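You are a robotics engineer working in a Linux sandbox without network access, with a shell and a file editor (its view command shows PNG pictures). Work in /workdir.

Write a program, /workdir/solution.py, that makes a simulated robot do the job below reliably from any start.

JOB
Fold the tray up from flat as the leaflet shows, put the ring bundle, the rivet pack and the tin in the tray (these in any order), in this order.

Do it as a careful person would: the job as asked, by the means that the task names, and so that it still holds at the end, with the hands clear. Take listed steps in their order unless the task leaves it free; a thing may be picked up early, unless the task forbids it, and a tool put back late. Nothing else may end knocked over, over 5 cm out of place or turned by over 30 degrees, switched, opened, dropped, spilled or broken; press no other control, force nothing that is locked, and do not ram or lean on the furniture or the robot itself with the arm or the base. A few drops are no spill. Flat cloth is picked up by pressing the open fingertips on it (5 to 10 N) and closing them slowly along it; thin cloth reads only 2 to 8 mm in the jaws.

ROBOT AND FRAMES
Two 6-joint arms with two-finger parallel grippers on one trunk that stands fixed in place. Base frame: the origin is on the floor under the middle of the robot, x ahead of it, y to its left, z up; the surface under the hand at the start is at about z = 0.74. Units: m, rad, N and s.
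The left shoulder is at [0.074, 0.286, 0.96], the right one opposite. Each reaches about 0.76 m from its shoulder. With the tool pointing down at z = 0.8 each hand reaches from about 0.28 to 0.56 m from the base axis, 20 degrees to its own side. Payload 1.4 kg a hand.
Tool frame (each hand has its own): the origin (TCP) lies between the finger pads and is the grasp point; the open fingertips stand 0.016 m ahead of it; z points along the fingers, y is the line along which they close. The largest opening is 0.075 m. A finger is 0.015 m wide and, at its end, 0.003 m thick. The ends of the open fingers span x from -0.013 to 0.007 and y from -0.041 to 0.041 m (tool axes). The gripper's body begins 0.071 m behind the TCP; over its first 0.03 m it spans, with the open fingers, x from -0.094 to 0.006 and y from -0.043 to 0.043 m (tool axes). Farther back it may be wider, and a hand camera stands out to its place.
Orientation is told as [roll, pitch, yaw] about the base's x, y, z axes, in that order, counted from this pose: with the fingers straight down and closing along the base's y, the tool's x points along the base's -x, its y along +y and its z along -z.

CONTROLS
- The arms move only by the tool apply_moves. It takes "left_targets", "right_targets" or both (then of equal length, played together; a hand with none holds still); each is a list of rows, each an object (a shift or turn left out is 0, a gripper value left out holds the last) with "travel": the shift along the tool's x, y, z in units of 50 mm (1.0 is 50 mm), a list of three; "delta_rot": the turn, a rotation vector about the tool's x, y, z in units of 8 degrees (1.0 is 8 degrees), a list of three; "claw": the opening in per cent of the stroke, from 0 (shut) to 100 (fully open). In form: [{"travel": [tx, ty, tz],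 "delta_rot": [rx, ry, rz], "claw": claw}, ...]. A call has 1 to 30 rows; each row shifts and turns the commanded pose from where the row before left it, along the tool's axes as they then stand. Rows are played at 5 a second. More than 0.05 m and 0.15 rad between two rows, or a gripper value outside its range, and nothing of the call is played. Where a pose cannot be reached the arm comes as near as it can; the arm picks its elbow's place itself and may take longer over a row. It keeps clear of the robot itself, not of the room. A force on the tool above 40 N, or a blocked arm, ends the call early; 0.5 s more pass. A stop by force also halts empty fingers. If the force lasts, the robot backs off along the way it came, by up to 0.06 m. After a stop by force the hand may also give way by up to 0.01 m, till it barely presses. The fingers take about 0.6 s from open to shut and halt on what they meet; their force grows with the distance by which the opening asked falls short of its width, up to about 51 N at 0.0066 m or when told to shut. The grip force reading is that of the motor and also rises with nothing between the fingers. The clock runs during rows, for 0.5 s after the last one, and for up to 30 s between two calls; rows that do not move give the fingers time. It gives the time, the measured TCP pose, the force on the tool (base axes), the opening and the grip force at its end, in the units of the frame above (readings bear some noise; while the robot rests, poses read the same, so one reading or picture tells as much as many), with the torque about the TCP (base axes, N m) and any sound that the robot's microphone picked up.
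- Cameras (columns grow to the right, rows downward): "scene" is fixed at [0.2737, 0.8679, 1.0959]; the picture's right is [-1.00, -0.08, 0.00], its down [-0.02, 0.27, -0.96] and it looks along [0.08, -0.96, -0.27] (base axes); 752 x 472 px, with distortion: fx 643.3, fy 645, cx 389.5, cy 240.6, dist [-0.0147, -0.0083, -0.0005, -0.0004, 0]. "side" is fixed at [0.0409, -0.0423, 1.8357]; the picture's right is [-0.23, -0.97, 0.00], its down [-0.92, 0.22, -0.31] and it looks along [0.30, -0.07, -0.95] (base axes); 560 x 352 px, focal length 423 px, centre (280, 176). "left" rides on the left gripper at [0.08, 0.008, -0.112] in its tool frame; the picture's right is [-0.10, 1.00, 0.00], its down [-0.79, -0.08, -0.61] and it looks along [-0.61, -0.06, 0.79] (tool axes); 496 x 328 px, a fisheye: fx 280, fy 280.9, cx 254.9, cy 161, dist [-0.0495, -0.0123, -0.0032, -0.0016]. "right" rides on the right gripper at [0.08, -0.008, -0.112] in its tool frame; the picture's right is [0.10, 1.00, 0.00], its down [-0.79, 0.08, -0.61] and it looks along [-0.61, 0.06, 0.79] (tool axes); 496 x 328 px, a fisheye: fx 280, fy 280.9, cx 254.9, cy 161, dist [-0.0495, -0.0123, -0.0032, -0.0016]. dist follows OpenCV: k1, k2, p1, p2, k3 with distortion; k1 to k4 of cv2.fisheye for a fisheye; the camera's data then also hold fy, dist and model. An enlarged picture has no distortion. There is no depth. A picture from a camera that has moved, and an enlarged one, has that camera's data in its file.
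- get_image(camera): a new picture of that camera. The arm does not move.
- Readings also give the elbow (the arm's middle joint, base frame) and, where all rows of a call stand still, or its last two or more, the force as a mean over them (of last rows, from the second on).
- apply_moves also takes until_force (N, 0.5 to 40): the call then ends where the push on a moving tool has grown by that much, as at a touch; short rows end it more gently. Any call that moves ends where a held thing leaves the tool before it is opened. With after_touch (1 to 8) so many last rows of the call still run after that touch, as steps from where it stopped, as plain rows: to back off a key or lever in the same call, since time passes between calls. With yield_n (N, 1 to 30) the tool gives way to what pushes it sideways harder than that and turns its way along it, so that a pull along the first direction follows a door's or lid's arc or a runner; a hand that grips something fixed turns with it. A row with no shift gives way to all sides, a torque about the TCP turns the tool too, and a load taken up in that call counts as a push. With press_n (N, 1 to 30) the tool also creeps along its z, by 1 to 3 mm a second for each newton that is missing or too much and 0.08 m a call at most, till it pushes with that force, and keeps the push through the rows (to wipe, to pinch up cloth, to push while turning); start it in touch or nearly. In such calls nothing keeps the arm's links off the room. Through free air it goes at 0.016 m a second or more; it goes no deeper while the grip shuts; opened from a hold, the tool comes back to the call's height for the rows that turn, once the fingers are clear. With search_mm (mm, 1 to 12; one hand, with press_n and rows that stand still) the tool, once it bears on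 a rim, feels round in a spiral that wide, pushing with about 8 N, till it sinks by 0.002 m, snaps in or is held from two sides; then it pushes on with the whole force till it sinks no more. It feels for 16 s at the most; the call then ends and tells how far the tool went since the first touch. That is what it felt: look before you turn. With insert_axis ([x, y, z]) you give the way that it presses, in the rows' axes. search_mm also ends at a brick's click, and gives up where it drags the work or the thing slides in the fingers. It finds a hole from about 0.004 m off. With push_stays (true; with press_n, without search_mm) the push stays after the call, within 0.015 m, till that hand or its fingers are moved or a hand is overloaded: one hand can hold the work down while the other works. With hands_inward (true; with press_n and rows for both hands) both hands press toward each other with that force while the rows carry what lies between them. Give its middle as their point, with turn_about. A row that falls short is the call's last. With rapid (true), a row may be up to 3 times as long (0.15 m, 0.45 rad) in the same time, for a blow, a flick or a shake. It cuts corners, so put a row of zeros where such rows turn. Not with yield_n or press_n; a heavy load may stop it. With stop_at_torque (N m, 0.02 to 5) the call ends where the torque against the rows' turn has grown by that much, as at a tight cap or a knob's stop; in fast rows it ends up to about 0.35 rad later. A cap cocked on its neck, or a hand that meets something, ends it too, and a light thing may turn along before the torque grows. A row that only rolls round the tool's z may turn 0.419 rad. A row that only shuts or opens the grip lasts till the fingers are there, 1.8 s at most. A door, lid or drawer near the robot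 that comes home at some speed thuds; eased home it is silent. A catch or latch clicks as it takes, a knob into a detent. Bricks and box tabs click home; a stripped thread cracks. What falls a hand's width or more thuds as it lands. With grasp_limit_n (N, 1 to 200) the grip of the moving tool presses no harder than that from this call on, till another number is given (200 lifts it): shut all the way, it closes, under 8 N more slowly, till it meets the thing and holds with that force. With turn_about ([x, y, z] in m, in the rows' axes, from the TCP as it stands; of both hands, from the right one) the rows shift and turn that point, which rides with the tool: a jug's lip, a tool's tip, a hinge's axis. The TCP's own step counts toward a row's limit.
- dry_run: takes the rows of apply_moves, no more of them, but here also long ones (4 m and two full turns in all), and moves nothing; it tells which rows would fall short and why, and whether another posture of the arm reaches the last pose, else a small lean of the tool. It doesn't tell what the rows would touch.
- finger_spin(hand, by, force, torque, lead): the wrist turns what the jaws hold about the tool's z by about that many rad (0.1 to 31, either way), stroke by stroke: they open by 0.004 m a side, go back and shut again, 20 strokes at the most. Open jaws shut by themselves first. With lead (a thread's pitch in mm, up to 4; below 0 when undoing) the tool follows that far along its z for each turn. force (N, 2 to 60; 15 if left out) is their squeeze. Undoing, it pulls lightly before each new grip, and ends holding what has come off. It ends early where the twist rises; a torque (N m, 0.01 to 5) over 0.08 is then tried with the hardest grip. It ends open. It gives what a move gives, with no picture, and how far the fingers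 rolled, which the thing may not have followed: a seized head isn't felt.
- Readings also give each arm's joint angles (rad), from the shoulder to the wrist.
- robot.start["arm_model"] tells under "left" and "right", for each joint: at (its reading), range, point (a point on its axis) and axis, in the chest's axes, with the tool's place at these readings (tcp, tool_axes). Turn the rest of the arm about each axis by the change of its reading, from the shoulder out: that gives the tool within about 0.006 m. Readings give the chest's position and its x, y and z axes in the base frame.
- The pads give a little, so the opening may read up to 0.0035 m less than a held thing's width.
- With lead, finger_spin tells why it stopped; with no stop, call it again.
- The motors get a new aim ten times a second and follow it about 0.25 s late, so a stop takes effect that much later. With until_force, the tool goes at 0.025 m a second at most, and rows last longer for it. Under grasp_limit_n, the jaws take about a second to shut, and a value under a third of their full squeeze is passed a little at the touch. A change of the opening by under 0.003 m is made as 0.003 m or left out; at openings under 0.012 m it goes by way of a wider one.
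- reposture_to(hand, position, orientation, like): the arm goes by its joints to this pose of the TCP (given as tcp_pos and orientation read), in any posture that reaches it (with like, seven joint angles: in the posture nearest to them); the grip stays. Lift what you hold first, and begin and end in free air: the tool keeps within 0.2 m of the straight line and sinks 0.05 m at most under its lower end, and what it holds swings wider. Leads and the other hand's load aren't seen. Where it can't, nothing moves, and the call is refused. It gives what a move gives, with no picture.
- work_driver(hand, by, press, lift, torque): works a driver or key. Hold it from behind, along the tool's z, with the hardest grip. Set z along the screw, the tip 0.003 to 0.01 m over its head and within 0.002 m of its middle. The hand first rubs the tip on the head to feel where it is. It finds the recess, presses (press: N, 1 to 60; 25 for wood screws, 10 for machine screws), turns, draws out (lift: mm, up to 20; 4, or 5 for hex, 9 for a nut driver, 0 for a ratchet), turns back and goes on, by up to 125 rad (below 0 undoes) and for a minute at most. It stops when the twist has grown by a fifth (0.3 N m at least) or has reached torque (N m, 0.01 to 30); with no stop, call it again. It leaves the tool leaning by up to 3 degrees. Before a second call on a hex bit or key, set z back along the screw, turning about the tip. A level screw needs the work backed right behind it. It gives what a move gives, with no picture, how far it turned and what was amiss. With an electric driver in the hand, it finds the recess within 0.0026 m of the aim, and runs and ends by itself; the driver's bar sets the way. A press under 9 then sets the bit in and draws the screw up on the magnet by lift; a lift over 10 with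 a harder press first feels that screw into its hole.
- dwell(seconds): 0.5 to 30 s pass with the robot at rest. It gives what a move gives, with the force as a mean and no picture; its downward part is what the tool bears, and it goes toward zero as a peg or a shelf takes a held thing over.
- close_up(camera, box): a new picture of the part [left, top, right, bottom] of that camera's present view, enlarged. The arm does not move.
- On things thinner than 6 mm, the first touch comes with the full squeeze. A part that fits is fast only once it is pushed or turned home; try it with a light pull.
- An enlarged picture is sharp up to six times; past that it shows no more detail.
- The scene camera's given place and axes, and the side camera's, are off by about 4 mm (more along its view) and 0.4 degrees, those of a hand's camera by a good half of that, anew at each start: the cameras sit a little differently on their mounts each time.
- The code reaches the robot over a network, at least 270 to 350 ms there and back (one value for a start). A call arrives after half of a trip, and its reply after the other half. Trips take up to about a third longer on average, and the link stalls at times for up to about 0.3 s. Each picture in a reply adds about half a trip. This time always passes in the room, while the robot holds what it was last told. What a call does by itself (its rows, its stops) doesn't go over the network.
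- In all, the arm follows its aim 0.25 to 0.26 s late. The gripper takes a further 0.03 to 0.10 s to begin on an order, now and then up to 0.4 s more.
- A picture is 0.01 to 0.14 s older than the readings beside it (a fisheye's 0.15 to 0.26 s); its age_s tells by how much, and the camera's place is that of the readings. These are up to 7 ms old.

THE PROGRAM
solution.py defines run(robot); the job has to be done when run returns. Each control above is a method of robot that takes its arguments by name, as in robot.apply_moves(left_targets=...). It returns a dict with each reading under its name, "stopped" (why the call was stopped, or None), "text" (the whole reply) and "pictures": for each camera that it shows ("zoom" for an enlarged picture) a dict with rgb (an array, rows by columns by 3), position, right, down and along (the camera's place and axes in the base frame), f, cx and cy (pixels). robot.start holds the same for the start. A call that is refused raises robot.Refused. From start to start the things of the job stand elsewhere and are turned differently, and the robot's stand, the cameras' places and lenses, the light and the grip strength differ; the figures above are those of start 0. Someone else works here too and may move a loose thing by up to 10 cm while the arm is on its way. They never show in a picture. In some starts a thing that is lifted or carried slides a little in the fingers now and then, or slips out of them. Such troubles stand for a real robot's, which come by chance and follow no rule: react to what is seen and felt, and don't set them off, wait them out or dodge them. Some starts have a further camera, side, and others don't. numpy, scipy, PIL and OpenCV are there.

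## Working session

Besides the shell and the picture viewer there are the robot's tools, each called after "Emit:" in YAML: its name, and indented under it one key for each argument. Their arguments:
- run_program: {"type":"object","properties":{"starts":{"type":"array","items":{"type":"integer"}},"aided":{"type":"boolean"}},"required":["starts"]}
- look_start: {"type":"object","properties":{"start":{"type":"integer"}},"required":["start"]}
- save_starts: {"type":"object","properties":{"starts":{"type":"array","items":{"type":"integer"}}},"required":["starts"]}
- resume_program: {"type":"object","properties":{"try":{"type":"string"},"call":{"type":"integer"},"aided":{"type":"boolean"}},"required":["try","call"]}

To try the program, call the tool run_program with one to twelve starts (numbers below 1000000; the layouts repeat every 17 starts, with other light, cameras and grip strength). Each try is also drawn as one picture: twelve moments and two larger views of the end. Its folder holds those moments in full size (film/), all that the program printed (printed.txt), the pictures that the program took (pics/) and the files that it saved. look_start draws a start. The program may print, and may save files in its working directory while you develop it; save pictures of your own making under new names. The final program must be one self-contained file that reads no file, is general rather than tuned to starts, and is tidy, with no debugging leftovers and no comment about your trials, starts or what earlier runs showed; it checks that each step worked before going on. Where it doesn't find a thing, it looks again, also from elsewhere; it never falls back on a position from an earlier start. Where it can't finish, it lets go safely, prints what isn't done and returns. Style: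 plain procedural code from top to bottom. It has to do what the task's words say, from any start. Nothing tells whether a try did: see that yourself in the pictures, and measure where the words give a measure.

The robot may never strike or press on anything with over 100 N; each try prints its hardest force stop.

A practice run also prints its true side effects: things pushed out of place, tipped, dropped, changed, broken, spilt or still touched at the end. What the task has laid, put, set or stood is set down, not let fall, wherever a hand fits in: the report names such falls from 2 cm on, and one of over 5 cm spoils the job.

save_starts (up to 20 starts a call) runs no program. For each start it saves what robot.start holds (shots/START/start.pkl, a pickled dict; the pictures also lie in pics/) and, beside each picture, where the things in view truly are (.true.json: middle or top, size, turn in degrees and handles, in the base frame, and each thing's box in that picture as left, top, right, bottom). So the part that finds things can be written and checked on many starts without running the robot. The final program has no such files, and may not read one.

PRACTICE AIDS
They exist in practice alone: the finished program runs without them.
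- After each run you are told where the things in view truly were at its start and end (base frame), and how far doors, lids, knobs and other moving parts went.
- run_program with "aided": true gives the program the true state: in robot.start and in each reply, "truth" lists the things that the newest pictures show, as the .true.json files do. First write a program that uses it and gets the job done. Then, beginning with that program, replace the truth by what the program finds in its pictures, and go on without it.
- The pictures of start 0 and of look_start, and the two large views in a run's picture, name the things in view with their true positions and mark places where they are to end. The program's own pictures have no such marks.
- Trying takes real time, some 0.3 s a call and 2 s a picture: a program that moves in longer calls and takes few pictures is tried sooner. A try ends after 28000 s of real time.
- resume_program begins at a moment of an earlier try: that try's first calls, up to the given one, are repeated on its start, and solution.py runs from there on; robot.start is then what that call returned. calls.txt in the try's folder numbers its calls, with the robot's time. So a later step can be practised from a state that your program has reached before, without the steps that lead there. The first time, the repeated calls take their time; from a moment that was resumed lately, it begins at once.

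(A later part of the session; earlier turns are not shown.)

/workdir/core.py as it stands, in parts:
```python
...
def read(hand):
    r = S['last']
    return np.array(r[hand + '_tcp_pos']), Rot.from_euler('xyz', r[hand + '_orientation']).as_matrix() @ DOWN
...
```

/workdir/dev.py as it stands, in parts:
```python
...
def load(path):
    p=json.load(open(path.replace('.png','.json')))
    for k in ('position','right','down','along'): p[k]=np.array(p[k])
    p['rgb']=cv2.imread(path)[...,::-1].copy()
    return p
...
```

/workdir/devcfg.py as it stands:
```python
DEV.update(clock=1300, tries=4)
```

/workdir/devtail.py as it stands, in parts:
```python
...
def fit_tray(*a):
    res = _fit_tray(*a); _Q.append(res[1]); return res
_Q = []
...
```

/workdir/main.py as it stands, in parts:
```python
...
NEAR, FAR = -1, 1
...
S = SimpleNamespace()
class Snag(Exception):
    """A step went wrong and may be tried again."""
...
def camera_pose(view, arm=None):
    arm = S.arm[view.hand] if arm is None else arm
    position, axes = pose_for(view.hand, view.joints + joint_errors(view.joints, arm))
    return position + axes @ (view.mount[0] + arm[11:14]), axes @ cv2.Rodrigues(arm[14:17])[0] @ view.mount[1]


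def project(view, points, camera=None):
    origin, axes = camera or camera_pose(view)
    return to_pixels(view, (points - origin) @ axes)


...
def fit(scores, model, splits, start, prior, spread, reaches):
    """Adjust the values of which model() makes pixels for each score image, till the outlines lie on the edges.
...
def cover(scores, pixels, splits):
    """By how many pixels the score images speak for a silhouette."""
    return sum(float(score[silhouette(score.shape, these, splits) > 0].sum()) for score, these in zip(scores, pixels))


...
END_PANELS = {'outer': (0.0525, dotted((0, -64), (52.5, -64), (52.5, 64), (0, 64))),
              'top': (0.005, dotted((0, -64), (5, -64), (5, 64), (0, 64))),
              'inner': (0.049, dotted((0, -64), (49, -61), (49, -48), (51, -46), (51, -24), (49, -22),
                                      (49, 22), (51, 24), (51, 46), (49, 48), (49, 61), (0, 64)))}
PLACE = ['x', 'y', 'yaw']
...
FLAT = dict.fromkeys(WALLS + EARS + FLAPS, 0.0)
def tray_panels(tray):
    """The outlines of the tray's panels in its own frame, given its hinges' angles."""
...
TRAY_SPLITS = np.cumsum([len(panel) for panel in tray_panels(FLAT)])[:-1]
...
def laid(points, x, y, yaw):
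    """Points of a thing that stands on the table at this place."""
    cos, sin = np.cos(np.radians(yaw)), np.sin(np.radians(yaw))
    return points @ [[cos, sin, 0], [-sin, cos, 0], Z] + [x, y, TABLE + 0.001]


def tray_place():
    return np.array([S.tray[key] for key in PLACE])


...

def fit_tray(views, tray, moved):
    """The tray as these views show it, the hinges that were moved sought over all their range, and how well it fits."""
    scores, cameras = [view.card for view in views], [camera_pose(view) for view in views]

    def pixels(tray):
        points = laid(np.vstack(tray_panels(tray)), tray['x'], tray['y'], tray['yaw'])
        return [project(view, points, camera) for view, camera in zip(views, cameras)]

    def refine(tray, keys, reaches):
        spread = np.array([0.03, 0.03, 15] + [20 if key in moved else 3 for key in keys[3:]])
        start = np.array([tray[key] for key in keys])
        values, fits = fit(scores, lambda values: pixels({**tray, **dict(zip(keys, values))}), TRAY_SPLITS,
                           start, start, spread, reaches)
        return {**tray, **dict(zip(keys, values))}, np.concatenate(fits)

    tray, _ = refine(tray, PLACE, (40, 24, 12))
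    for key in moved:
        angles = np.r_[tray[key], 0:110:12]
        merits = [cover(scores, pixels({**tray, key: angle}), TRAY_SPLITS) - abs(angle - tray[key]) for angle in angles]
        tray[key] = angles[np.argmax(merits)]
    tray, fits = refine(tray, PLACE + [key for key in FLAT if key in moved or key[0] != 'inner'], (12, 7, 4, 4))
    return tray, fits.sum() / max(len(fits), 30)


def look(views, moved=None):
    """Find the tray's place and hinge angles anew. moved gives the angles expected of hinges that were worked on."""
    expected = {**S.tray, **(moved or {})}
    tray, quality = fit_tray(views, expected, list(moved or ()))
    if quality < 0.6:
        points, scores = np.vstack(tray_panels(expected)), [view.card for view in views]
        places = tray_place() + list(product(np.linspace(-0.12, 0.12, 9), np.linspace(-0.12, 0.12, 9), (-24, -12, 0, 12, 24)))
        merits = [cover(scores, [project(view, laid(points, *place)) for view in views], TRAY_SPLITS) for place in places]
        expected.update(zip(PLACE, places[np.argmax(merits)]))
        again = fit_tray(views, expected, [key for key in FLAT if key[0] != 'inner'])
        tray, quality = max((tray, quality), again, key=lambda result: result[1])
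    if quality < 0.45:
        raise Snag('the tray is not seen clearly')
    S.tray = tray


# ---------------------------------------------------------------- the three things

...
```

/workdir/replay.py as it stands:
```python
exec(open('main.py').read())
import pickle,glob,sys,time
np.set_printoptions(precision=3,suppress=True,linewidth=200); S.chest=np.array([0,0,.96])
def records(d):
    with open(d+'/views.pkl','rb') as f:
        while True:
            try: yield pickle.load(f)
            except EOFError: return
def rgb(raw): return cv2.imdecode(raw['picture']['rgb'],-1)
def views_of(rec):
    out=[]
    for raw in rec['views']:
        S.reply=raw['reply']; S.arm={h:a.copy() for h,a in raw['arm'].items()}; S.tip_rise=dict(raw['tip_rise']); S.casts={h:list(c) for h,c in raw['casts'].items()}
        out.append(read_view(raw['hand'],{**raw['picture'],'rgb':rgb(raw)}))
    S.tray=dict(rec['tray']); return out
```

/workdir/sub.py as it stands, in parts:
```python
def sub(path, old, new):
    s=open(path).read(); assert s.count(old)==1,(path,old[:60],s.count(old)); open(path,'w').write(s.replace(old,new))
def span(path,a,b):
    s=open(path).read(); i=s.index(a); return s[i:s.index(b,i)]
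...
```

View /workdir/pics/m.png

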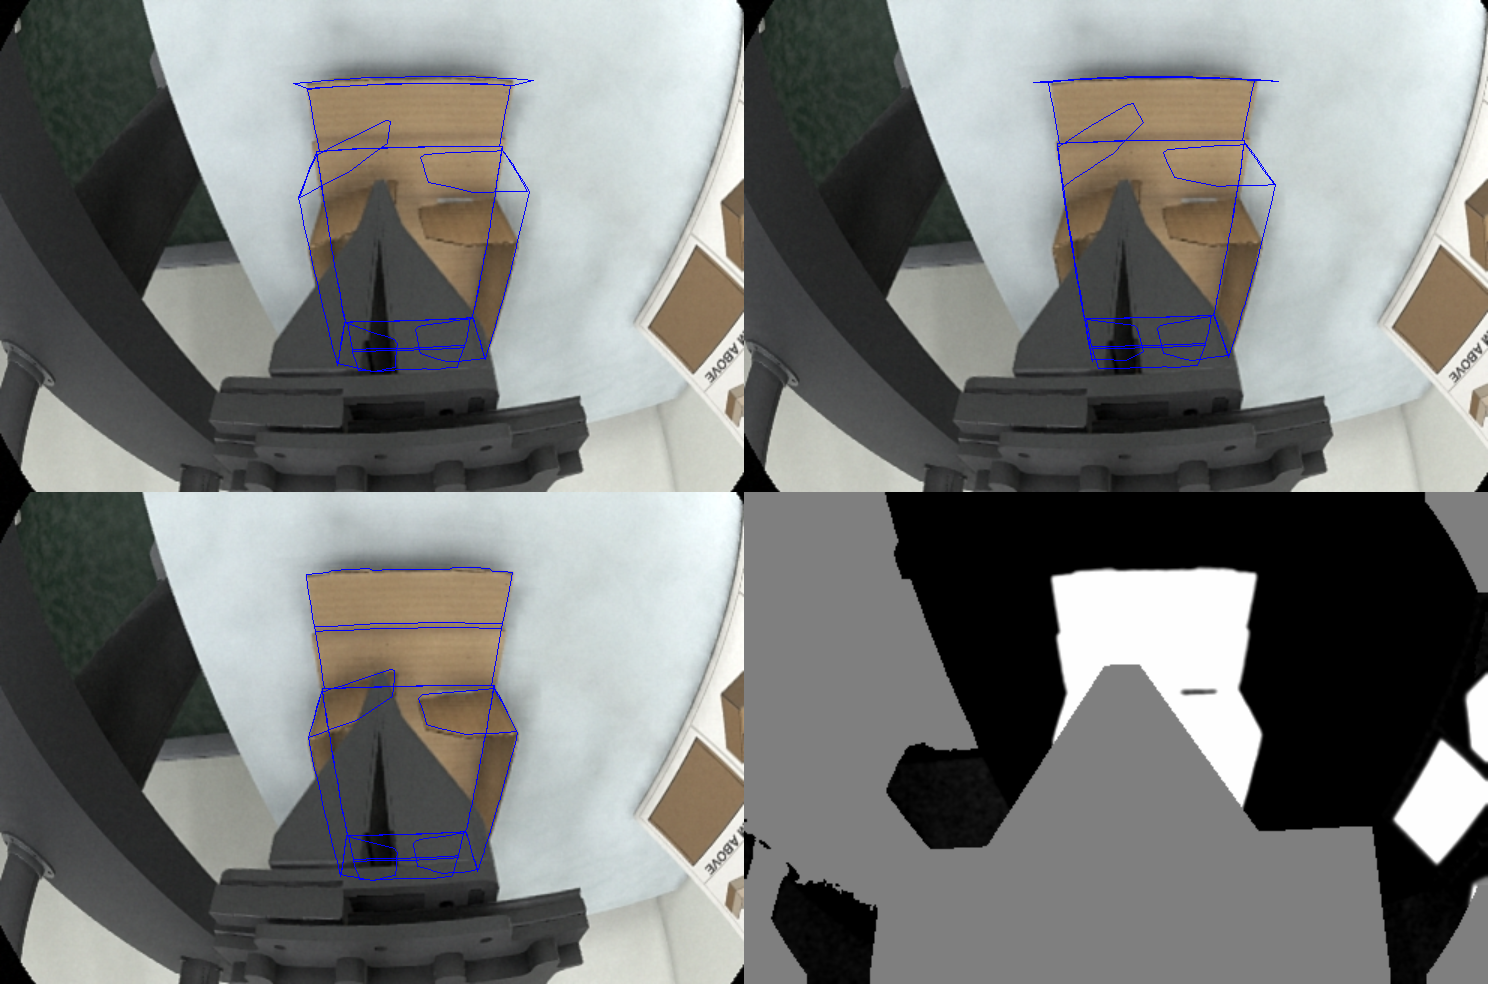

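```bash
cd /workdir; sed -n '/^== close_end/,/^== crease_top/p' runs/061_start254/log.txt | head -80 | cut -c1-230 | sed 's/EnR=[0-9]* //; s/EfL=[0-9]* //; s/EfR=[0-9]* //; s/Wf=[0-9]* //'
```

```text
== close_end ('left',)  clock 500 call 222
 507 #223 lift_end:1273    l[3 213 93] F[-1 -1 0] w0 e4 Wn=86 EnL=88 TL=62 IL=3 @403 -2 -1.0  
 508 #224 lift_end:1274    r[-66 -71 10] F[-0 2 2] w1 e5 | l[4 204 14] F[-2 -0 2] w0 e5 Wn=89 EnL=88 TL=62 IL=3 OR=4 @403 -2 -1.0  
 510 #225 lift_end:1275    l[5 143 8] F[6 2 -4] w0 e6 Wn=89 EnL=88 TL=62 IL=3 OR=4 @404 -3 -1.0  
 511 #226 lift_end:1276    r[-68 -71 7] F[-2 -3 10] w1 e28 Wn=92 EnL=88 OL=15 TL=62 IL=3 @404 -3 -1.0  
 514 #227 lift_end:1277    l[3 103 37] F[1 2 -1] w0 e8 Wn=89 EnL=89 OL=84 TL=62 IL=3 @404 -3 -1.0  
 516 #228 lift_end:1279    l[5 193 30] F[4 0 -2] w0 e5 Wn=89 EnL=88 OL=40 TL=62 IL=3 @404 -3 -1.0  
 518 #229 roll_inner_wall:1286 l[4 179 45] F[-1 -1 0] w46 e3 Wn=89 EnL=88 OL=40 TL=62 IL=3 @404 -3 -1.0  
 521 #230 roll_inner_wall:1287 l[2 89 55] F[0 1 -0] w46 e7 Wn=89 EnL=89 OL=86 TL=64 IL=3 @404 -3 -1.0  
 525 #231 roll_inner_wall:1290 l[2 81 48] F[-1 0 -1] w42 e4 Wn=89 EnL=90 OL=90 TL=83 IL=4 @404 -3 -1.0  
 529 #232 roll_inner_wall:1290 l[4 79 43] F[-5 2 0] w40 e7 Wn=89 EnL=90 OL=90 TL=100 IL=8 @404 -3 -1.0  
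 531 #233 roll_inner_wall:1290 l[6 83 35] F[-1 2 3] w31 e13 Wn=89 EnL=90 OL=90 TL=104 IL=24 @404 -3 -1.0  
 533 #234 roll_inner_wall:1290 l[7 88 22] F[-1 0 2] w22 e11 Wn=89 EnL=90 OL=89 TL=101 IL=55 @404 -3 -1.0  
 535 #235 roll_inner_wall:1292 l[8 92 22] F[2 0 6] w12 e18 Wn=89 EnL=90 OL=89 TL=86 IL=83 @404 -3 -1.0  
 536 #236 seat_tabs:1300   l[9 93 17] F[-2 2 2] w17 e13 Wn=89 EnL=90 OL=89 TL=85 IL=84 @404 -3 -1.0  
 538 #237 seat_tabs:1303   l[4 96 31] F[2 -1 -3] w17 e3 Wn=90 EnL=90 OL=89 TL=85 IL=84 @404 -3 -1.0  
 541 #238 seat_tabs:1304   l[8 94 10] F[2 -0 0] w13 e7 Wn=89 EnL=90 OL=89 TL=76 IL=98 @404 -3 -1.0  
 543 #239 seat_tabs:1305   l[7 96 10] F[-0 -0 2] w6 e6 Wn=89 EnL=90 OL=90 TL=73 IL=107 @404 -3 -1.0  
 544 #240 seat_tabs:1300   l[8 95 9] F[0 1 -0] w18 e6 Wn=89 EnL=90 OL=90 TL=73 IL=105 @404 -3 -1.0  
 546 #241 seat_tabs:1303   l[4 96 30] F[1 1 -4] w18 e3 Wn=89 EnL=90 OL=90 TL=73 IL=105 @404 -3 -1.0  
 548 #242 seat_tabs:1304   l[9 95 10] F[1 -0 0] w12 e7 Wn=89 EnL=90 OL=90 TL=73 IL=105 @404 -3 -1.0  
 549 #243 seat_tabs:1305   l[8 96 10] F[0 0 0] w6 e7 Wn=89 EnL=90 OL=90 TL=76 IL=105 @404 -3 -1.0  
 551 #244 seat_tabs:1300   l[8 96 9] F[0 -0 1] w18 e7 Wn=89 EnL=90 OL=90 TL=73 IL=106 @404 -3 -1.0  
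 552 #245 seat_tabs:1303   l[6 98 28] F[-1 -0 -1] w18 e6 Wn=89 EnL=90 OL=90 TL=73 IL=105 @404 -3 -1.0  
 555 #246 seat_tabs:1304   l[8 96 10] F[-1 0 1] w14 e7 Wn=89 EnL=90 OL=90 TL=73 IL=105 @404 -3 -1.0  
 556 #247 seat_tabs:1305   l[8 96 10] F[-3 0 1] w6 e7 Wn=89 EnL=90 OL=90 TL=76 IL=105 @404 -3 -1.0  
 558 #248 seat_tabs:1300   l[8 94 9] F[-2 1 -0] w18 e6 Wn=89 EnL=90 OL=90 TL=73 IL=105 @404 -3 -1.0  
 560 #249 seat_tabs:1303   l[7 96 31] F[0 0 -1] w18 e4 Wn=89 EnL=90 OL=90 TL=73 IL=105 @404 -3 -1.0  
 562 #250 seat_tabs:1304   l[10 94 11] F[1 -0 1] w12 e8 Wn=89 EnL=90 OL=90 TL=73 IL=105 @404 -3 -1.0  
 564 #251 seat_tabs:1305   l[9 96 10] F[-2 1 2] w6 e8 Wn=89 EnL=90 OL=90 TL=76 IL=105 @404 -3 -1.0  
 566 #252 seat_tabs:1300   l[9 96 10] F[-2 1 1] w17 e8 Wn=89 EnL=90 OL=90 TL=73 IL=105 @404 -3 -1.0  
 567 #253 seat_tabs:1303   l[7 97 31] F[0 1 -0] w17 e4 Wn=89 EnL=90 OL=90 TL=73 IL=105 @404 -3 -1.0  
 570 #254 seat_tabs:1304   l[10 94 12] F[-1 1 0] w15 e9 Wn=89 EnL=90 OL=90 TL=73 IL=105 @404 -3 -1.0  
 571 #255 seat_tabs:1305   l[10 96 12] F[1 -1 0] w6 e9 Wn=89 EnL=90 OL=90 TL=75 IL=105 @404 -3 -1.0  
 573 #256 close_end:1314   l[5 100 14] F[0 1 -0] w40 e4 Wn=89 EnL=90 OL=90 TL=73 IL=105 @404 -3 -1.0  
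 574 #257 close_end:1315   l[5 100 92] F[-1 1 -1] w40 e4 Wn=89 EnL=90 OL=90 TL=73 IL=105 @404 -3 -1.0  
 578 #258 park:285         l[-9 190 141] F[1 -0 1] w0 e3 Wn=89 EnL=90 OL=90 TL=73 IL=105 @404 -3 -1.0  
  LOOK close_end:1318 q 1.00 394 3 -1.3 Wn=87 EnL=89 OL=84 TL=60 IL=60  TRUE 404 -3 -1.0 Wn=89 Wf=85 EnL=90 EnR=68 EfR=91 OL=90 TL=73 IL=105
!! NOT YET close_end
== close_end ('left',)  clock 578 call 259
 585 #260 lift_end:1273    l[5 211 94] F[-1 0 0] w0 e5 Wn=89 EnL=90 OL=90 TL=73 IL=105 @404 -3 -1.0  
 586 #261 lift_end:1273    l[3 210 91] F[0 0 -0] w0 e1 Wn=89 EnL=90 OL=90 TL=73 IL=105 @404 -3 -1.0  
 587 #262 lift_end:1274    r[-67 -70 10] F[1 1 -1] w1 e5 | l[3 200 11] F[-2 1 2] w0 e1 Wn=89 EnL=90 OL=90 TL=73 IL=105 OR=4 @404 -2 -1.0  
 589 #263 lift_end:1275    l[3 137 5] F[0 1 0] w0 e3 Wn=89 EnL=90 OL=90 TL=73 IL=105 OR=4 @404 -2 -1.0  
 590 #264 lift_end:1276    r[-69 -71 7] F[-1 -0 11] w1 e29 Wn=89 EnL=90 OL=90 TL=73 IL=105 @404 -2 -1.0  
 594 #265 lift_end:1277    l[1 101 35] F[2 2 -1] w0 e8 Wn=89 EnL=90 OL=90 TL=73 IL=106 @404 -2 -1.0  
 595 #266 lift_end:1279    l[2 190 29] F[-5 -2 1] w0 e1 Wn=89 EnL=90 OL=90 TL=73 IL=105 @404 -2 -1.0  
 597 #267 roll_inner_wall:1286 l[3 177 43] F[-2 -1 1] w45 e1 Wn=89 EnL=90 OL=90 TL=73 IL=105 @404 -2 -1.0  
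 600 #268 roll_inner_wall:1287 l[1 87 53] F[6 2 -4] w45 e6 Wn=89 EnL=90 OL=90 TL=72 IL=106 @404 -2 -1.0  
 604 #269 roll_inner_wall:1290 l[2 82 45] F[-0 0 -1] w42 e5 Wn=89 EnL=90 OL=90 TL=73 IL=105 @404 -2 -1.0  
 608 #270 roll_inner_wall:1290 l[3 78 39] F[-2 2 1] w42 e5 Wn=89 EnL=90 OL=90 TL=73 IL=105 @404 -2 -1.0  
 610 #271 roll_inner_wall:1290 l[4 83 27] F[-2 2 2] w30 e7 Wn=89 EnL=90 OL=90 TL=73 IL=69 @404 -2 -1.0  
 612 #272 roll_inner_wall:1290 l[5 88 19] F[-0 1 3] w21 e8 Wn=89 EnL=90 OL=90 TL=82 IL=77 @404 -2 -1.0  
 614 #273 roll_inner_wall:1292 l[6 95 19] F[1 -0 5] w6 e14 Wn=89 EnL=90 OL=90 TL=74 IL=106 @404 -3 -1.0  
 615 #274 seat_tabs:1300   l[7 93 14] F[-1 2 3] w11 e9 Wn=89 EnL=90 OL=90 TL=73 IL=105 @404 -3 -1.0  
 617 #275 seat_tabs:1303   l[3 95 28] F[-0 0 -1] w11 e3 Wn=89 EnL=90 OL=90 TL=73 IL=105 @404 -3 -1.0  
 620 #276 seat_tabs:1304   l[4 95 24] F[-3 2 8] w7 e19 Wn=89 EnL=90 OL=90 TL=73 IL=105 @404 -3 -1.0  
 621 #277 seat_tabs:1305   l[4 95 24] F[-3 2 8] w6 e19 Wn=89 EnL=90 OL=90 TL=72 IL=108 @404 -3 -1.0  
 623 #278 seat_tabs:1300   l[7 93 21] F[-2 1 6] w11 e16 Wn=89 EnL=90 OL=89 TL=79 IL=92 @404 -3 -1.0  
 624 #279 seat_tabs:1303   l[6 94 25] F[-1 0 -3] w11 e7 Wn=91 EnL=90 OL=89 TL=78 IL=94 @404 -3 -1.0  
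 626 #280 seat_tabs:1304   l[6 96 24] F[0 -0 -0] w6 e0 Wn=90 EnL=90 OL=90 TL=77 IL=103 @404 -2 -1.0  STOP stopped in row 2 (left hand): the held thing left the tool; the commanded pose is now the measure
 628 #281 seat_tabs:1304   l[5 95 21] F[2 1 6] w6 e16 Wn=89 EnL=90 OL=90 TL=77 IL=103 @404 -3 -1.0  
 629 #282 seat_tabs:1305   l[5 95 21] F[-2 2 6] w6 e16 Wn=89 EnL=90 OL=90 TL=78 IL=103 @404 -3 -1.0  
 631 #283 seat_tabs:1300   l[7 93 15] F[-2 2 2] w11 e10 Wn=89 EnL=90 OL=90 TL=84 IL=95 @403 -3 -1.0  
 632 #284 seat_tabs:1303   l[1 96 28] F[1 0 -1] w11 e5 Wn=89 EnL=90 OL=90 TL=84 IL=95 @403 -3 -1.0  
 635 #285 seat_tabs:1304   l[4 95 11] F[-0 0 3] w7 e6 Wn=89 EnL=90 OL=90 TL=88 IL=91 @404 -3 -1.0 HEARD click, click 
 636 #286 seat_tabs:1305   l[3 95 10] F[-2 2 1] w6 e5 Wn=89 EnL=90 OL=90 TL=89 IL=91 @404 -3 -1.0  
 638 #287 seat_tabs:1300   l[3 95 10] F[-2 1 1] w11 e5 Wn=89 EnL=90 OL=90 TL=89 IL=91 @404 -3 -1.0  
 640 #288 close_end:1314   l[2 99 13] F[-2 0 1] w40 e1 Wn=89 EnL=90 OL=90 TL=89 IL=91 @404 -3 -1.0  
 641 #289 close_end:1315   l[2 101 86] F[-0 -1 -2] w40 e4 Wn=89 EnL=90 OL=90 TL=89 IL=91 @404 -3 -1.0  
 645 #290 park:285         l[-15 186 138] F[1 -1 -0] w0 e2 Wn=89 EnL=90 OL=90 TL=89 IL=91 @404 -3 -1.0  
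  LOOK close_end:1318 q 1.00 393 3 -0.9 Wn=88 EnL=89 OL=90 TL=90 IL=90  TRUE 404 -3 -1.0 Wn=89 Wf=87 EnL=90 EnR=68 EfR=91 OL=90 TL=89 IL=91
== crease_top ('right',)  clock 645 call 291
== close_end ('right',)  clock 694 call 314
 701 #315 lift_end:1273    r[3 -209 92] F[-7 1 1] w0 e3 Wn=87 EnL=90 OL=90 TL=89 IL=91 TR=66 @404 2 0.0  
 702 #316 lift_end:1274    l[-66 68 13] F[-1 0 1] w1 e3 | r[5 -201 16] F[-0 -1 1] w0 e5 Wn=90 EnL=90 OL=90 TL=89 IL=91 TR=66 @404 2 -1.0  
 704 #317 lift_end:1275    r[7 -143 8] F[1 -1 -2] w0 e7 Wn=90 EnL=90 OL=90 TL=89 IL=91 TR=66 @404 5 0.0  
 705 #318 lift_end:1276    l[-68 70 10] F[-2 4 11] w1 e28 Wn=90 EnL=90 OL=90 TL=89 IL=91 OR=17 TR=66 @404 5 0.0  
 708 #319 lift_end:1277    r[4 -102 36] F[2 -1 -1] w0 e8 Wn=90 EnL=90 OL=90 TL=89 IL=91 OR=84 TR=66 @404 5 0.0  
 710 #320 lift_end:1279    r[3 -191 30] F[-3 0 0] w0 e3 Wn=90 EnL=90 OL=90 TL=89 IL=91 OR=40 TR=66 @404 5 0.0  
```

```bash
cd /workdir; for d in runs/055_* runs/061_*; do echo -n "$d: "; awk '/^== close_end/{if(n)printf "%s; ", s; s="";n=1;k=0} /seat_tabs:1304|seat_tabs/{k++} /HEARD/{if(n) s=s" "$3"("k")"} END{print s}' $d/log.txt; done
```

```text
runs/055_start0: 
runs/055_start11: 
runs/055_start12: 
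runs/055_start13: 
runs/055_start15: 
runs/055_start2: 
runs/055_start3: 
runs/055_start4: 
runs/055_start5: 
runs/055_start7: 
runs/055_start8: 
runs/055_start9: 
runs/061_start201:  seat_tabs:1304(3);  seat_tabs:1304(8)
runs/061_start203:  seat_tabs:1304(8);  seat_tabs:1300(1)
runs/061_start205:  seat_tabs:1300(1);  seat_tabs:1300(1)
runs/061_start210: ; ; ; 
runs/061_start214:  seat_tabs:1304(8);  seat_tabs:1300(1)
runs/061_start228:  roll_inner_wall:1292(0);  seat_tabs:1300(1)
runs/061_start235:  seat_tabs:1300(1);  seat_tabs:1300(1)
runs/061_start239:  seat_tabs:1303(2);  seat_tabs:1304(3)
runs/061_start241:  seat_tabs:1300(1);  seat_tabs:1305(16)
runs/061_start244: ; ; ; 
runs/061_start248:  seat_tabs:1304(3);  seat_tabs:1300(1)
runs/061_start254: ;  seat_tabs:1304(12);  seat_tabs:1300(1)
```

```bash
cd /workdir; cat sub.py; cat build.sh; cat src/c_things.py
```

```text
def sub(path, old, new):
    s=open(path).read(); assert s.count(old)==1,(path,old[:60],s.count(old)); open(path,'w').write(s.replace(old,new))
def span(path,a,b):
    s=open(path).read(); i=s.index(a); return s[i:s.index(b,i)]
A,B,C,D=['src/%s.py'%n for n in('a_motion','b_vision','c_things','d_fold')]
#!/bin/bash
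# ./build.sh -> dev solution (with devtail);  ./build.sh final -> clean solution
cd /workdir; cat src/a_motion.py src/b_vision.py src/c_things.py src/d_fold.py > main.py
if [ "$1" = final ]; then cp main.py solution.py; else cat main.py devtail.py > solution.py; fi
python3 -m py_compile solution.py

# ---------------------------------------------------------------- looking round

# Viewpoints of the left hand, mirrored for the right: fingertips' x, y and height, yaw, lean, side lean, opening.
WIDE_VIEWS = [(0.27, 0.13, 0.21, 0, 0, 0, 0), (0.28, 0.33, 0.21, -10, 0, 0, 0), (0.39, 0.27, 0.19, 5, 12, 0, OPEN),
              (0.37, 0.26, 0.17, -75, 10, 0, OPEN), (0.33, 0.12, 0.18, -15, 0, -22, 0)]
# The same, with x counted from the folding place and the hands turned as they will be for the folding.
CLOSE_VIEWS = [(-0.05, 0.11, 0.11, 0, 0, 0, 0), (0, 0.13, 0.09, 0, 0, -45, 0), (0.05, 0.18, 0.09, -90, 30, 0, 0),
               (0, 0.16, 0.11, -90, 12, 22, 0), (-0.04, 0.16, 0.11, -90, 10, -15, 0), (0, 0.19, 0.14, -90, 5, 0, 0)]


def views_from(viewpoints, ahead=0):
    views = []
    for x, y, height, yaw, lean, side, width in viewpoints:
        travel({hand: aim(hand, [x + ahead, SIDE[hand] * y, height], downward(SIDE[hand] * yaw, lean, SIDE[hand] * side),
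                          frame=WORLD) for hand in HANDS}, dict.fromkeys(HANDS, width))
        views += snap()
    return views


def measure_blank(viewpoints, ahead=0):
    """Find the flat blank from these viewpoints, or else from farther out or nearer in. Returns the views."""
    for farther in (0, 0.025, -0.01):
        views = views_from(viewpoints, ahead + farther)
        if calibrate(views):
            return views
    raise Snag('the blank is not seen clearly')


def survey():
    """Find the blank, the things, the free parts of the table and a place to fold at."""
    views = measure_blank(WIDE_VIEWS)
    S.things = {name: spot(name, views) for name in SHAPES}
    grid = table_grid()
    bare = from_above(views, [(np.hypot(view.red, view.blue) < 0.055) & (view.light > 0.4) for view in views])[0] > 0.5
    blank = silhouette(bare.shape, (laid(BLANK, *tray_place()) - grid[0, 0])[:, 1::-1] * 100, TRAY_SPLITS)
    S.free = bare | (cv2.dilate(blank, np.ones((3, 3), np.uint8)) > 0)
    ahead, open_rows = grid[:, 0, 0], S.free[:, np.abs(grid[0, :, 1]) < 0.175].mean(1) > 0.55
    near_edge, far_edge = ahead[open_rows.argmax()] - 0.005, ahead[~open_rows & (ahead > 0.48)].min(initial=1) - 0.005
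    S.home = np.clip(near_edge + EDGE + 0.012, np.clip(far_edge - EDGE - 0.026, 0.365, 0.385), 0.43)
    return True


def search(name):
    """Look for a thing from where the hands are, then from all round."""
    for viewpoints, ahead in (([], 0), (WIDE_VIEWS[1:3], 0), (WIDE_VIEWS, 0.04)):
        S.things[name] = spot(name, views_from(viewpoints, ahead) or snap())
        if S.things[name]:
            return
    raise Snag(f'the {name} is not in sight')


# ---------------------------------------------------------------- picking and placing

# Where each thing should go in the tray: y, and the yaw of its long side.
SLOTS = {'ring bundle': (0.056, 0), 'rivet pack': (-0.05, 0), 'tin': (0.005, 90)}
GRIP_FORCE = 10


def block(x, y, yaw, length, width, height=HEIGHT):
    return SimpleNamespace(place=np.array([x, y, yaw]), shape=(length, width, height, 0))


def tray_block():
    return block(*tray_place(), 2 * CREASE, 2 * END)


def obstacles(name):
    """The other things, and the tray's walls once they stand."""
    others = [thing for other, thing in S.things.items() if thing and other != name]
    if S.tray['wall', FAR] < 45:
        return others
    middles = laid(np.array([CREASE * X, -CREASE * X, (END - 0.002) * Y, (0.002 - END) * Y]), *tray_place())
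    sizes = [(0.003, 2 * END)] * 2 + [(2 * CREASE, 0.008)] * 2
    return others + [block(x, y, S.tray['yaw'], *size) for (x, y, _), size in zip(middles, sizes)]


def room(points, things):
    """The least horizontal gap between things and those of the points that lie under their tops."""
    return min((gap_to(thing, points[points[:, 2] < TABLE + thing.shape[2] + 0.003]).min(initial=1) for thing in things),
               default=1)


def finger_points(tip, axes, width):
    return tip + TABLE * Z + (np.vstack(gripper_parts(width)[:2]) - TIP) @ axes.T


def choose_grasp(name, like=None):
    """The handiest way to take a thing across its narrow side, or None; like limits the choice to ones near that."""
    thing, others, best = S.things[name], obstacles(name), (np.inf, None)
    length, width, height, _ = thing.shape
    yaws = range(-180, 180, 15) if length == width else [(thing.place[2] + half) % 360 - 180 for half in (0, 180)]
    for hand, yaw, lean, side in product(HANDS, yaws, (10, 20, 0, 30, -10, -20), (0, -10, 10, -20, 20)):
        cost = (abs(lean - 11) + 3 * abs(side) + 0.1 * abs(yaw + 30 * SIDE[hand])
                + 150 * np.linalg.norm(thing.place[:2] - arm_base(hand)[:2]))
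        axes = downward(yaw, lean, side)
        tip = np.r_[thing.place[:2], max(0.33 * height, 0.005 + OPEN / 2 * np.sin(np.radians(abs(side))))]
        hover = tip - 0.078 * axes[:, 2]
        if like and (hand != like.hand or np.linalg.norm(twist(axes, like.axes)) > 0.35):
            continue
        if cost < best[0] and reaches(hand, tip, axes) and reaches(hand, hover, axes):
            jaws = min(width + 0.03, OPEN)
            gap = room(finger_points(tip, axes, jaws), others)
            cost += 1e4 * max(0.008 - gap, 0)
            if cost < best[0]:
                best = cost, SimpleNamespace(hand=hand, tip=tip, hover=hover, axes=axes, yaw=yaw, lean=lean, side=side,
                                             jaws=jaws, gap=gap)
    return best[1]


def upright(grasp):
    return grasp is not None and grasp.side == 0 and 0 <= grasp.lean <= 20


def go_over(name):
    """Bring an open hand over a thing, again and again till its camera sees it lie as the grasp was planned."""
    for _ in range(5):
        if not S.things[name]:
            search(name)
        planned, grasp = S.things[name], choose_grasp(name)
        if not grasp:
            raise Snag(f'the {name} is out of reach')
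        stand_aside([OTHER[grasp.hand]])
        travel({grasp.hand: aim(grasp.hand, grasp.hover, grasp.axes, frame=WORLD)}, {grasp.hand: OPEN})
        seen = S.things[name] = spot(name, snap([grasp.hand]))
        if seen and np.linalg.norm(seen.place[:2] - planned.place[:2]) < 0.015:
            exact = choose_grasp(name, grasp)
            if exact and exact.gap > min(grasp.gap - 0.004, 0.003):
                return exact
    raise Snag(f'the {name} does not stay in view')


def holds(hand, name):
    return -0.014 < opening(hand) - S.things[name].shape[1] < 0.009


def carry_path(name, grasp, place, yaw):
    """Commands that carry a thing low over the table and over what stands in between to above a place, or None."""
    hand, shares = grasp.hand, np.linspace(0, 1, 13)
    line = grasp.tip[:2] + np.outer(shares, place - grasp.tip[:2])
    needs = np.full(len(line), 0.015)
    for thing in obstacles(name):
        needs = np.maximum(needs, (gap_to(thing, line) < 0.07) * (thing.shape[2] + 0.02))
    heights = (needs - np.maximum(np.linalg.norm(line[:, None] - line, axis=2) - 0.02, 0)).max(1) + grasp.tip[2]
    for last_yaw in sorted((yaw + 180 * half for half in range(-3, 4)), key=lambda angle: abs(angle - grasp.yaw))[:3]:
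        path = [(np.r_[point, height], downward(grasp.yaw + share * (last_yaw - grasp.yaw), grasp.lean, grasp.side * (1 - share)))
                for point, height, share in zip(line, heights, shares)]
        if all(reaches(hand, *pose) for pose in path[2:] + [(np.r_[place, grasp.tip[2]], path[-1][1])]):
            return path
    return None


def shift(name, grasp, choose_place):
    """Take a thing, carry it to the place chosen for it and set it down there."""
    hand, thing = grasp.hand, S.things[name]
    path = choose_place(name, grasp)
    if not path:
        raise Snag(f'no place for the {name}')
    pose = lambda tip, axes: aim(hand, tip, axes, frame=WORLD)
    go(hand, [pose(grasp.hover, grasp.axes), pose(grasp.tip, grasp.axes)], grasp.jaws, step=0.015, still=1)
    go(hand, [], 0, still=5, grasp_limit_n=GRIP_FORCE)
    try:
        if not holds(hand, name):
            raise Snag(f'the {name} is not in the jaws')
        go(hand, [pose(*point) for point in path], step=0.025, still=1, carrying=True)
        tip, axes = path[-1]
        if gap_to(tray_block(), tip) < 0:
            tip, axes = follow_tray(hand, tip, axes)
        if not holds(hand, name):
            raise Snag(f'the {name} has slipped out')
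        low = np.r_[tip[:2], 0.33 * thing.shape[2]]
        go(hand, [pose(tip, axes), pose(low, axes)], step=0.012, still=1, carrying=True)
        if where(hand, frame=WORLD)[2] > low[2] + 0.016:
            raise Snag(f'the {name} does not go down')
    except Snag:
        if holds(hand, name) and np.linalg.norm(where(hand, frame=WORLD) - grasp.tip) > 0.015:
            here = np.argmin([np.linalg.norm(point[0][:2] - where(hand, frame=WORLD)[:2]) for point in path])
            go(hand, [pose(*point) for point in path[here::-1]] + [pose(grasp.tip, grasp.axes)], step=0.02, still=1)
        S.things[name] = None
        raise
    width = min(opening(hand) + 0.011, OPEN)
    go(hand, [], width, still=3)
    go(hand, [pose(np.r_[tip[:2], 0.09], axes)], width, step=0.015)
    thing.place = np.r_[tip[:2], np.degrees(np.arctan2(axes[1, 1], axes[0, 1])) - 90]


def follow_tray(hand, tip, axes):
    """The same pose over the tray, after a fresh look at where the tray is."""
    origin, frame_axes = tray_frame()
    look(snap([hand]))
    change = tray_frame()[1] @ frame_axes.T
    return tray_frame()[0] - TABLE * Z + change @ (tip + TABLE * Z - origin), change @ axes


def work_zone(height):
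    """Blocks that the blank and the hands will sweep, which things this high must keep out of."""
    zone = [block(S.home, 0, 0, 0.33, 0.4), block(S.home + 0.04, 0, 0, 0.16, 0.7 if height > 0.035 else 0.61)]
    for place in np.linspace(tray_place(), [S.home, 0, 0], 6):
        zone += [block(*place, 0.265, 0.35), block(*place, 0.16, 0.45)]
    return zone


def in_the_way(name):
    thing = S.things[name]
    return room(laid(body_points(thing.shape), *thing.place), work_zone(thing.shape[2])) < 0


def place_aside(name, grasp):
    """A carry to the nearest free spot of the table that is out of the way and in easy reach."""
    thing, grid = S.things[name], table_grid()
    free = (S.free | (gap_to(thing, grid) < 0.025)).astype(np.uint8)
    good = cv2.distanceTransform(free, cv2.DIST_L2, 5) >= 5.5
    radius = np.linalg.norm(body_points(thing.shape)[:, :2], axis=1).max()
    for area in work_zone(thing.shape[2]):
        good &= gap_to(area, grid) > radius + 0.008
    for other in obstacles(name):
        good &= gap_to(other, grid) > radius + 0.04
    good &= (np.linalg.norm(grid[..., :2] - arm_base(grasp.hand)[:2], axis=-1) < 0.47) & (grid[..., 0] > 0.295)
    for place in sorted(grid[good][:, :2], key=lambda point: np.linalg.norm(point - thing.place[:2]))[:60:3]:
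        for change in (0, -30, 30, -60, 60):
            path = carry_path(name, grasp, place, grasp.yaw + change)
            if path:
                return path
    return None


def place_in_tray(name, grasp):
    """A carry to the spot in the tray that is nearest to the thing's slot and leaves room for it and the fingers."""
    thing, others, spots = S.things[name], obstacles(name), []
    for x, y, yaw in product((-0.025, 0, 0.025), np.linspace(-0.064, 0.064, 65), (0, 90)):
        place, world_yaw = laid(np.array([x, y, 0]), *tray_place())[:2], S.tray['yaw'] + yaw
        fingers = [finger_points(np.r_[place, grasp.tip[2]], downward(world_yaw + half, grasp.lean), thing.shape[1] + 0.004)
                   for half in (0, 180)]
        gap = min(room(laid(body_points(thing.shape), *place, world_yaw), others), room(np.vstack(fingers), others) + 0.004)
        if all(gap_to(other, place) > 0 for other in others):
            astray = np.hypot(x, y - SLOTS[name][0]) + 0.03 * (yaw != SLOTS[name][1])
            spots.append((min(gap, 0.012) - 0.15 * astray, gap, place, world_yaw))
    for _, gap, place, yaw in sorted(spots, key=lambda found: -found[0])[:20]:
        path = carry_path(name, grasp, place, yaw) if gap > 0.002 else None
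        if path:
            return path
    return None


def clear_away(name):
    """Set a thing aside if it lies where the folding needs room."""
    if not S.things[name]:
        search(name)
    if in_the_way(name):
        grasp = go_over(name)
        shift(name, grasp, place_aside)
        S.things[name] = spot(name, snap([grasp.hand]))
    return S.things[name] and not in_the_way(name)


def in_tray(name):
    thing = S.things[name]
    return bool(thing) and gap_to(tray_block(), laid(body_points(thing.shape), *thing.place)).max() < 0.002


def check_tray(hand, name):
    """Look into the tray from above for the tray itself, for this thing and for those that were in it before."""
    names = [other for other in SHAPES if other == name or in_tray(other)]
    stand_aside([OTHER[hand]])
    travel({hand: aim(hand, [0, SIDE[hand] * 0.03, 0.13], across(hand))}, {hand: OPEN})
    views = snap([hand])
    look(views)
    S.things.update({other: spot(other, views) for other in names})


def put_in(name):
    """Put a thing in the tray. One that is awkward to reach is first brought nearer; one that has fallen into the
    tray is set down anew if the fingers have room."""
    if not S.things[name]:
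        check_tray('right', name)
        search(name)
    if in_tray(name):
        grasp = choose_grasp(name)
        if not (upright(grasp) and grasp.gap > 0.006 and place_in_tray(name, grasp)):
            return True
    grasp = go_over(name)
    if not upright(grasp) and not in_tray(name):
        shift(name, grasp, place_aside)
        grasp = go_over(name)
    shift(name, grasp, place_in_tray)
    check_tray(grasp.hand, name)
    return in_tray(name)
```

```bash
cd /workdir; cat > t15.py <<'E'
# offline test of look(): real records + pretend-failed steps
import sys,os
os.environ['OMP_NUM_THREADS']='1'
exec(open('replay.py').read())
cv2.setNumThreads(1)
def kn(k): return k[0][0].upper() + ''.join({NEAR: 'n', FAR: 'f', 'left': 'L', 'right': 'R'}[x] for x in k[1:])
def one(d):
    rng=np.random.default_rng(int(d.split('start')[1])); out=[]
    recs=[r for r in records(d) if r['kind']=='look']
    offs=[np.array([r['tray'][k] for k in PLACE])-r['tplace'] for r in recs if r['tplace'] is not None]
    bad='start210' in d or 'start244' in d
    for i,rec in enumerate(recs):
        if rec['tplace'] is None: continue
        views=views_of(rec); moved=rec['moved'] or {}
        t=time.process_time()
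        try: look(views,rec['moved']); ok=True
        except Snag: ok=False
        t=time.process_time()-t
        base=dict(S.tray)
        out.append(dict(d=d,i=i,kind='real',ok=ok,place=tray_place(),tplace=rec['tplace'],cpu=t,hands=[v.hand for v in views],
                        moved={kn(k):(round(v),round(base[k]),rec['tangles'].get(k)) for k,v in moved.items()}))
        if bad and ('top','left') in moved: break
        nxt=next((r for r in recs[i+1:i+3] if r['moved'] and any(abs(r['tray'][k]-v)>15 for k,v in r['moved'].items())),None)
        if nxt and [v['hand'] for v in nxt['views']]==[v.hand for v in views]:
            m={k:(60 if k[0] in END_PANELS and len(nxt['moved'])==3 else v) for k,v in nxt['moved'].items()}
            S.tray=dict(base); S.tray['x']+=rng.uniform(-.005,.005); S.tray['y']+=rng.uniform(-.018,.018); S.tray['yaw']+=rng.uniform(-3,3)
            try: look(views,m); ok=True
            except Snag: ok=False
            out.append(dict(d=d,i=i,kind='fake',ok=ok,err=tray_place()-[base[k] for k in PLACE],hands=[v.hand for v in views],
                            moved={kn(k):(round(v),round(S.tray[k]),round(base[k])) for k,v in m.items()}))
    return out
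if __name__=='__main__':
    from multiprocessing import Pool
    ds=sorted(sum([glob.glob(a) for a in sys.argv[2:]],[]))
    with Pool(2) as p: res=sum(p.map(one,ds,1),[])
    pickle.dump(res,open(sys.argv[1],'wb'))
E
cat > t16.py <<'E'
import pickle,sys,numpy as np,collections
np.set_printoptions(precision=1,suppress=True,linewidth=200)
res=pickle.load(open(sys.argv[1],'rb')); k=np.array([1000,1000,1])
real=[r for r in res if r['kind']=='real']; errs=[]
for d in sorted({r['d'] for r in real}):
    rs=[r for r in real if r['d']==d]
    off=np.median([r['place']-r['tplace'] for r in rs],0)
    for r in rs:
        e=(r['place']-r['tplace']-off)*k; errs.append(e)
        if not r['ok'] or np.abs(e).max()>float(sys.argv[2]): print('real',d[5:],r['i'],r['ok'],e,r['hands'],r['moved'])
print(len(real),'real rms',np.sqrt((np.array(errs)**2).mean(0)),'cpu',np.mean([r['cpu'] for r in real]))
ang=collections.defaultdict(list)
for r in real:
    for n,(e,s,t) in r['moved'].items():
        if t is not None: ang[n[0]+str(e)].append(round(s-t))
for n,v in ang.items(): print(n,len(v),'err pct',np.percentile(v,[0,10,50,90,100]))
fake=[r for r in res if r['kind']=='fake']; g=collections.defaultdict(list)
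for r in fake: g[tuple((n[:2] if n[0] in 'WE' else n[0],v[0]) for n,v in r['moved'].items())].append(r)
for key,rs in g.items():
    e=np.array([np.abs(r['err']*k).max() for r in rs]); a=[[v[1]-v[2] for v in r['moved'].values()] for r in rs]
    print('fake',key,len(rs),'snag',sum(not r['ok'] for r in rs),'place>6:',(e>6).sum(),'max %.0f'%e.max(),'angle err pct',*np.percentile(a,[0,50,90,100],axis=0).T)
E
./build.sh; time python3 t15.py pics/old.pkl 'runs/061_*'; python3 t16.py pics/old.pkl 7
```

```text
real 061_start210 14 True [ 1.1 48.5 -0.3] ['left'] {'TL': (64, 56, 16.1), 'OL': (3, 12, 4.2)}
real 061_start244 12 True [-0.9 46.2 -1. ] ['left'] {'TL': (64, 61, 19.1), 'OL': (3, 7, 0.0)}
279 real rms [0.9 4.2 0.4] cpu 0.05826903335842295
W62 17 err pct [-2. -1.  0.  1.  1.]
W82 16 err pct [-3. -2. -1.  0.  0.]
W86 59 err pct [-4. -3. -1.  0.  0.]
E89 43 err pct [-3. -2. -1.  0.  1.]
E62 24 err pct [-6.  -4.7 -3.  -1.   0. ]
T64 22 err pct [-28.   -2.    2.5   6.8  42. ]
O90 20 err pct [0. 0. 0. 0. 0.]
T90 20 err pct [0.  1.  1.5 2.  2. ]
I90 20 err pct [-2. -2. -1.  0.  0.]
W64 1 err pct [0. 0. 0. 0. 0.]
O3 2 err pct [7.  7.1 7.5 7.9 8. ]
O60 1 err pct [-6. -6. -6. -6. -6.]
T60 1 err pct [-13. -13. -13. -13. -13.]
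I60 1 err pct [-45. -45. -45. -45. -45.]
fake (('Wf', 62),) 12 snag 0 place>6: 0 max 0 angle err pct [-1.  0.  0.  0.]
fake (('Wn', 82),) 12 snag 0 place>6: 0 max 0 angle err pct [-1.  0.  0.  0.]
fake (('Wf', 82),) 12 snag 0 place>6: 0 max 0 angle err pct [0. 0. 0. 1.]
fake (('Ef', 89),) 24 snag 0 place>6: 0 max 1 angle err pct [0.  0.  0.7 1. ]
fake (('En', 62),) 48 snag 0 place>6: 0 max 1 angle err pct [-1.  0.  0.  1.]
fake (('T', 64), ('O', 3)) 22 snag 0 place>6: 3 max 51 angle err pct [-11.  -8.  29.  74.] [-8.   3.5  5.   5. ]
fake (('En', 89),) 20 snag 0 place>6: 0 max 1 angle err pct [27. 27. 27. 27.]
fake (('O', 60), ('T', 60), ('I', 60)) 21 snag 0 place>6: 1 max 30 angle err pct [-1.  8. 11. 39.] [-77. -63.  30.  43.] [ 0. 55. 60. 85.]
real	0m19.910s
user	0m35.925s
sys	0m0.956s
```

```bash
cd /workdir; cp main.py main_061.py; python3 - <<'E'
from sub import *
old=span(B,'def fit_tray(','# ---------------------------------------------------------------- the three things')
new='''def fit_tray(views, tray, moved):
    """The tray as these views show it, the hinges that were moved sought over all their range, and how well it fits."""
    scores, cameras = [view.card for view in views], [camera_pose(view) for view in views]

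    def pixels(tray):
        points = laid(np.vstack(tray_panels(tray)), tray['x'], tray['y'], tray['yaw'])
        return [project(view, points, camera) for view, camera in zip(views, cameras)]

    def refine(tray, keys, reaches):
        spread = np.array([0.03, 0.03, 15] + [20 if key in moved else 3 for key in keys[3:]])
        start = np.array([tray[key] for key in keys])
        values, fits = fit(scores, lambda values: pixels({**tray, **dict(zip(keys, values))}), TRAY_SPLITS,
                           start, start, spread, reaches)
        return {**tray, **dict(zip(keys, values))}, np.concatenate(fits)

    tray, _ = refine(tray, PLACE, (40, 24, 12))
    for key in moved:
        angles = np.r_[tray[key], 0:110:12]
        merits = [cover(scores, pixels({**tray, key: angle}), TRAY_SPLITS) - abs(angle - tray[key]) for angle in angles]
        tray[key] = angles[np.argmax(merits)]
    tray, fits = refine(tray, PLACE + [key for key in FLAT if key in moved or key[0] != 'inner'], (12, 7, 4, 4))
    return SimpleNamespace(tray=tray, quality=fits.sum() / max(len(fits), 30), cover=cover(scores, pixels(tray), TRAY_SPLITS))


def look(views, moved=None):
    """Find the tray's place and hinge angles anew. moved gives the angles expected of hinges that were worked on."""
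    moved = moved or {}
    expected = {**S.tray, **moved}
    best = fit_tray(views, expected, list(moved))
    for share in (0.5, 0) if moved else ():
        partly = {key: S.tray[key] + share * (angle - S.tray[key]) for key, angle in moved.items()}
        other = fit_tray(views, {**S.tray, **partly}, list(moved))
        if other.cover > 1.01 * best.cover:
            best = other
    if best.quality < 0.6:
        points, scores = np.vstack(tray_panels(expected)), [view.card for view in views]
        places = tray_place() + list(product(np.linspace(-0.12, 0.12, 9), np.linspace(-0.12, 0.12, 9), (-24, -12, 0, 12, 24)))
        merits = [cover(scores, [project(view, laid(points, *place)) for view in views], TRAY_SPLITS) for place in places]
        expected.update(zip(PLACE, places[np.argmax(merits)]))
        best = max(best, fit_tray(views, expected, [key for key in FLAT if key[0] != 'inner']), key=lambda found: found.quality)
    if best.quality < 0.45:
        raise Snag('the tray is not seen clearly')
    S.tray = best.tray


'''
sub(B,old,new)
sub('devtail.py',"_Q.append(res[1])","_Q.append(res.quality)")
E
./build.sh; time python3 t15.py pics/new.pkl 'runs/061_*' 'runs/055_*'; python3 t16.py pics/new.pkl 6
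```

```text
581 real rms [0.9 1.2 0.4] cpu 0.14962327006024087
W62 33 err pct [-2.  -0.8  0.   1.   1. ]
W82 33 err pct [-3. -2. -1.  0.  0.]
W86 119 err pct [-4. -3. -1.  0.  0.]
E89 91 err pct [-3. -2. -1.  0.  1.]
E62 48 err pct [-6.  -4.3 -3.  -1.   0. ]
T64 46 err pct [-28. -20.   1.   4.   7.]
O90 44 err pct [0. 0. 0. 0. 0.]
T90 44 err pct [0. 1. 2. 2. 3.]
I90 44 err pct [-3. -2. -1.  0.  0.]
O60 3 err pct [-6. -6. -6. -6. -6.]
T60 3 err pct [-25.  -22.8 -14.  -13.2 -13. ]
I60 3 err pct [-45.  -45.  -45.  -36.2 -34. ]
O3 4 err pct [0.  0.  0.5 1.7 2. ]
W64 1 err pct [0. 0. 0. 0. 0.]
fake (('Wf', 62),) 24 snag 0 place>6: 0 max 0 angle err pct [-1.  0.  0.  0.]
fake (('Wn', 82),) 24 snag 0 place>6: 0 max 0 angle err pct [-1.  0.  0.  0.]
fake (('Wf', 82),) 24 snag 0 place>6: 0 max 0 angle err pct [0. 0. 0. 1.]
fake (('Ef', 89),) 48 snag 0 place>6: 0 max 1 angle err pct [-1.  0.  0.  1.]
fake (('En', 62),) 96 snag 0 place>6: 0 max 1 angle err pct [-5.  0.  0.  1.]
fake (('T', 64), ('O', 3)) 46 snag 0 place>6: 0 max 1 angle err pct [-11.   -8.5  -4.    6. ] [-2.  4.  5.  5.]
fake (('En', 89),) 44 snag 0 place>6: 0 max 2 angle err pct [27. 27. 27. 27.]
fake (('O', 60), ('T', 60), ('I', 60)) 47 snag 0 place>6: 0 max 5 angle err pct [-2.   7.  12.4 14. ] [-77.  -52.   21.2  38. ] [ 0.  53.  62.8 75. ]
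real	1m28.324s
user	2m48.153s
sys	0m3.300s
```

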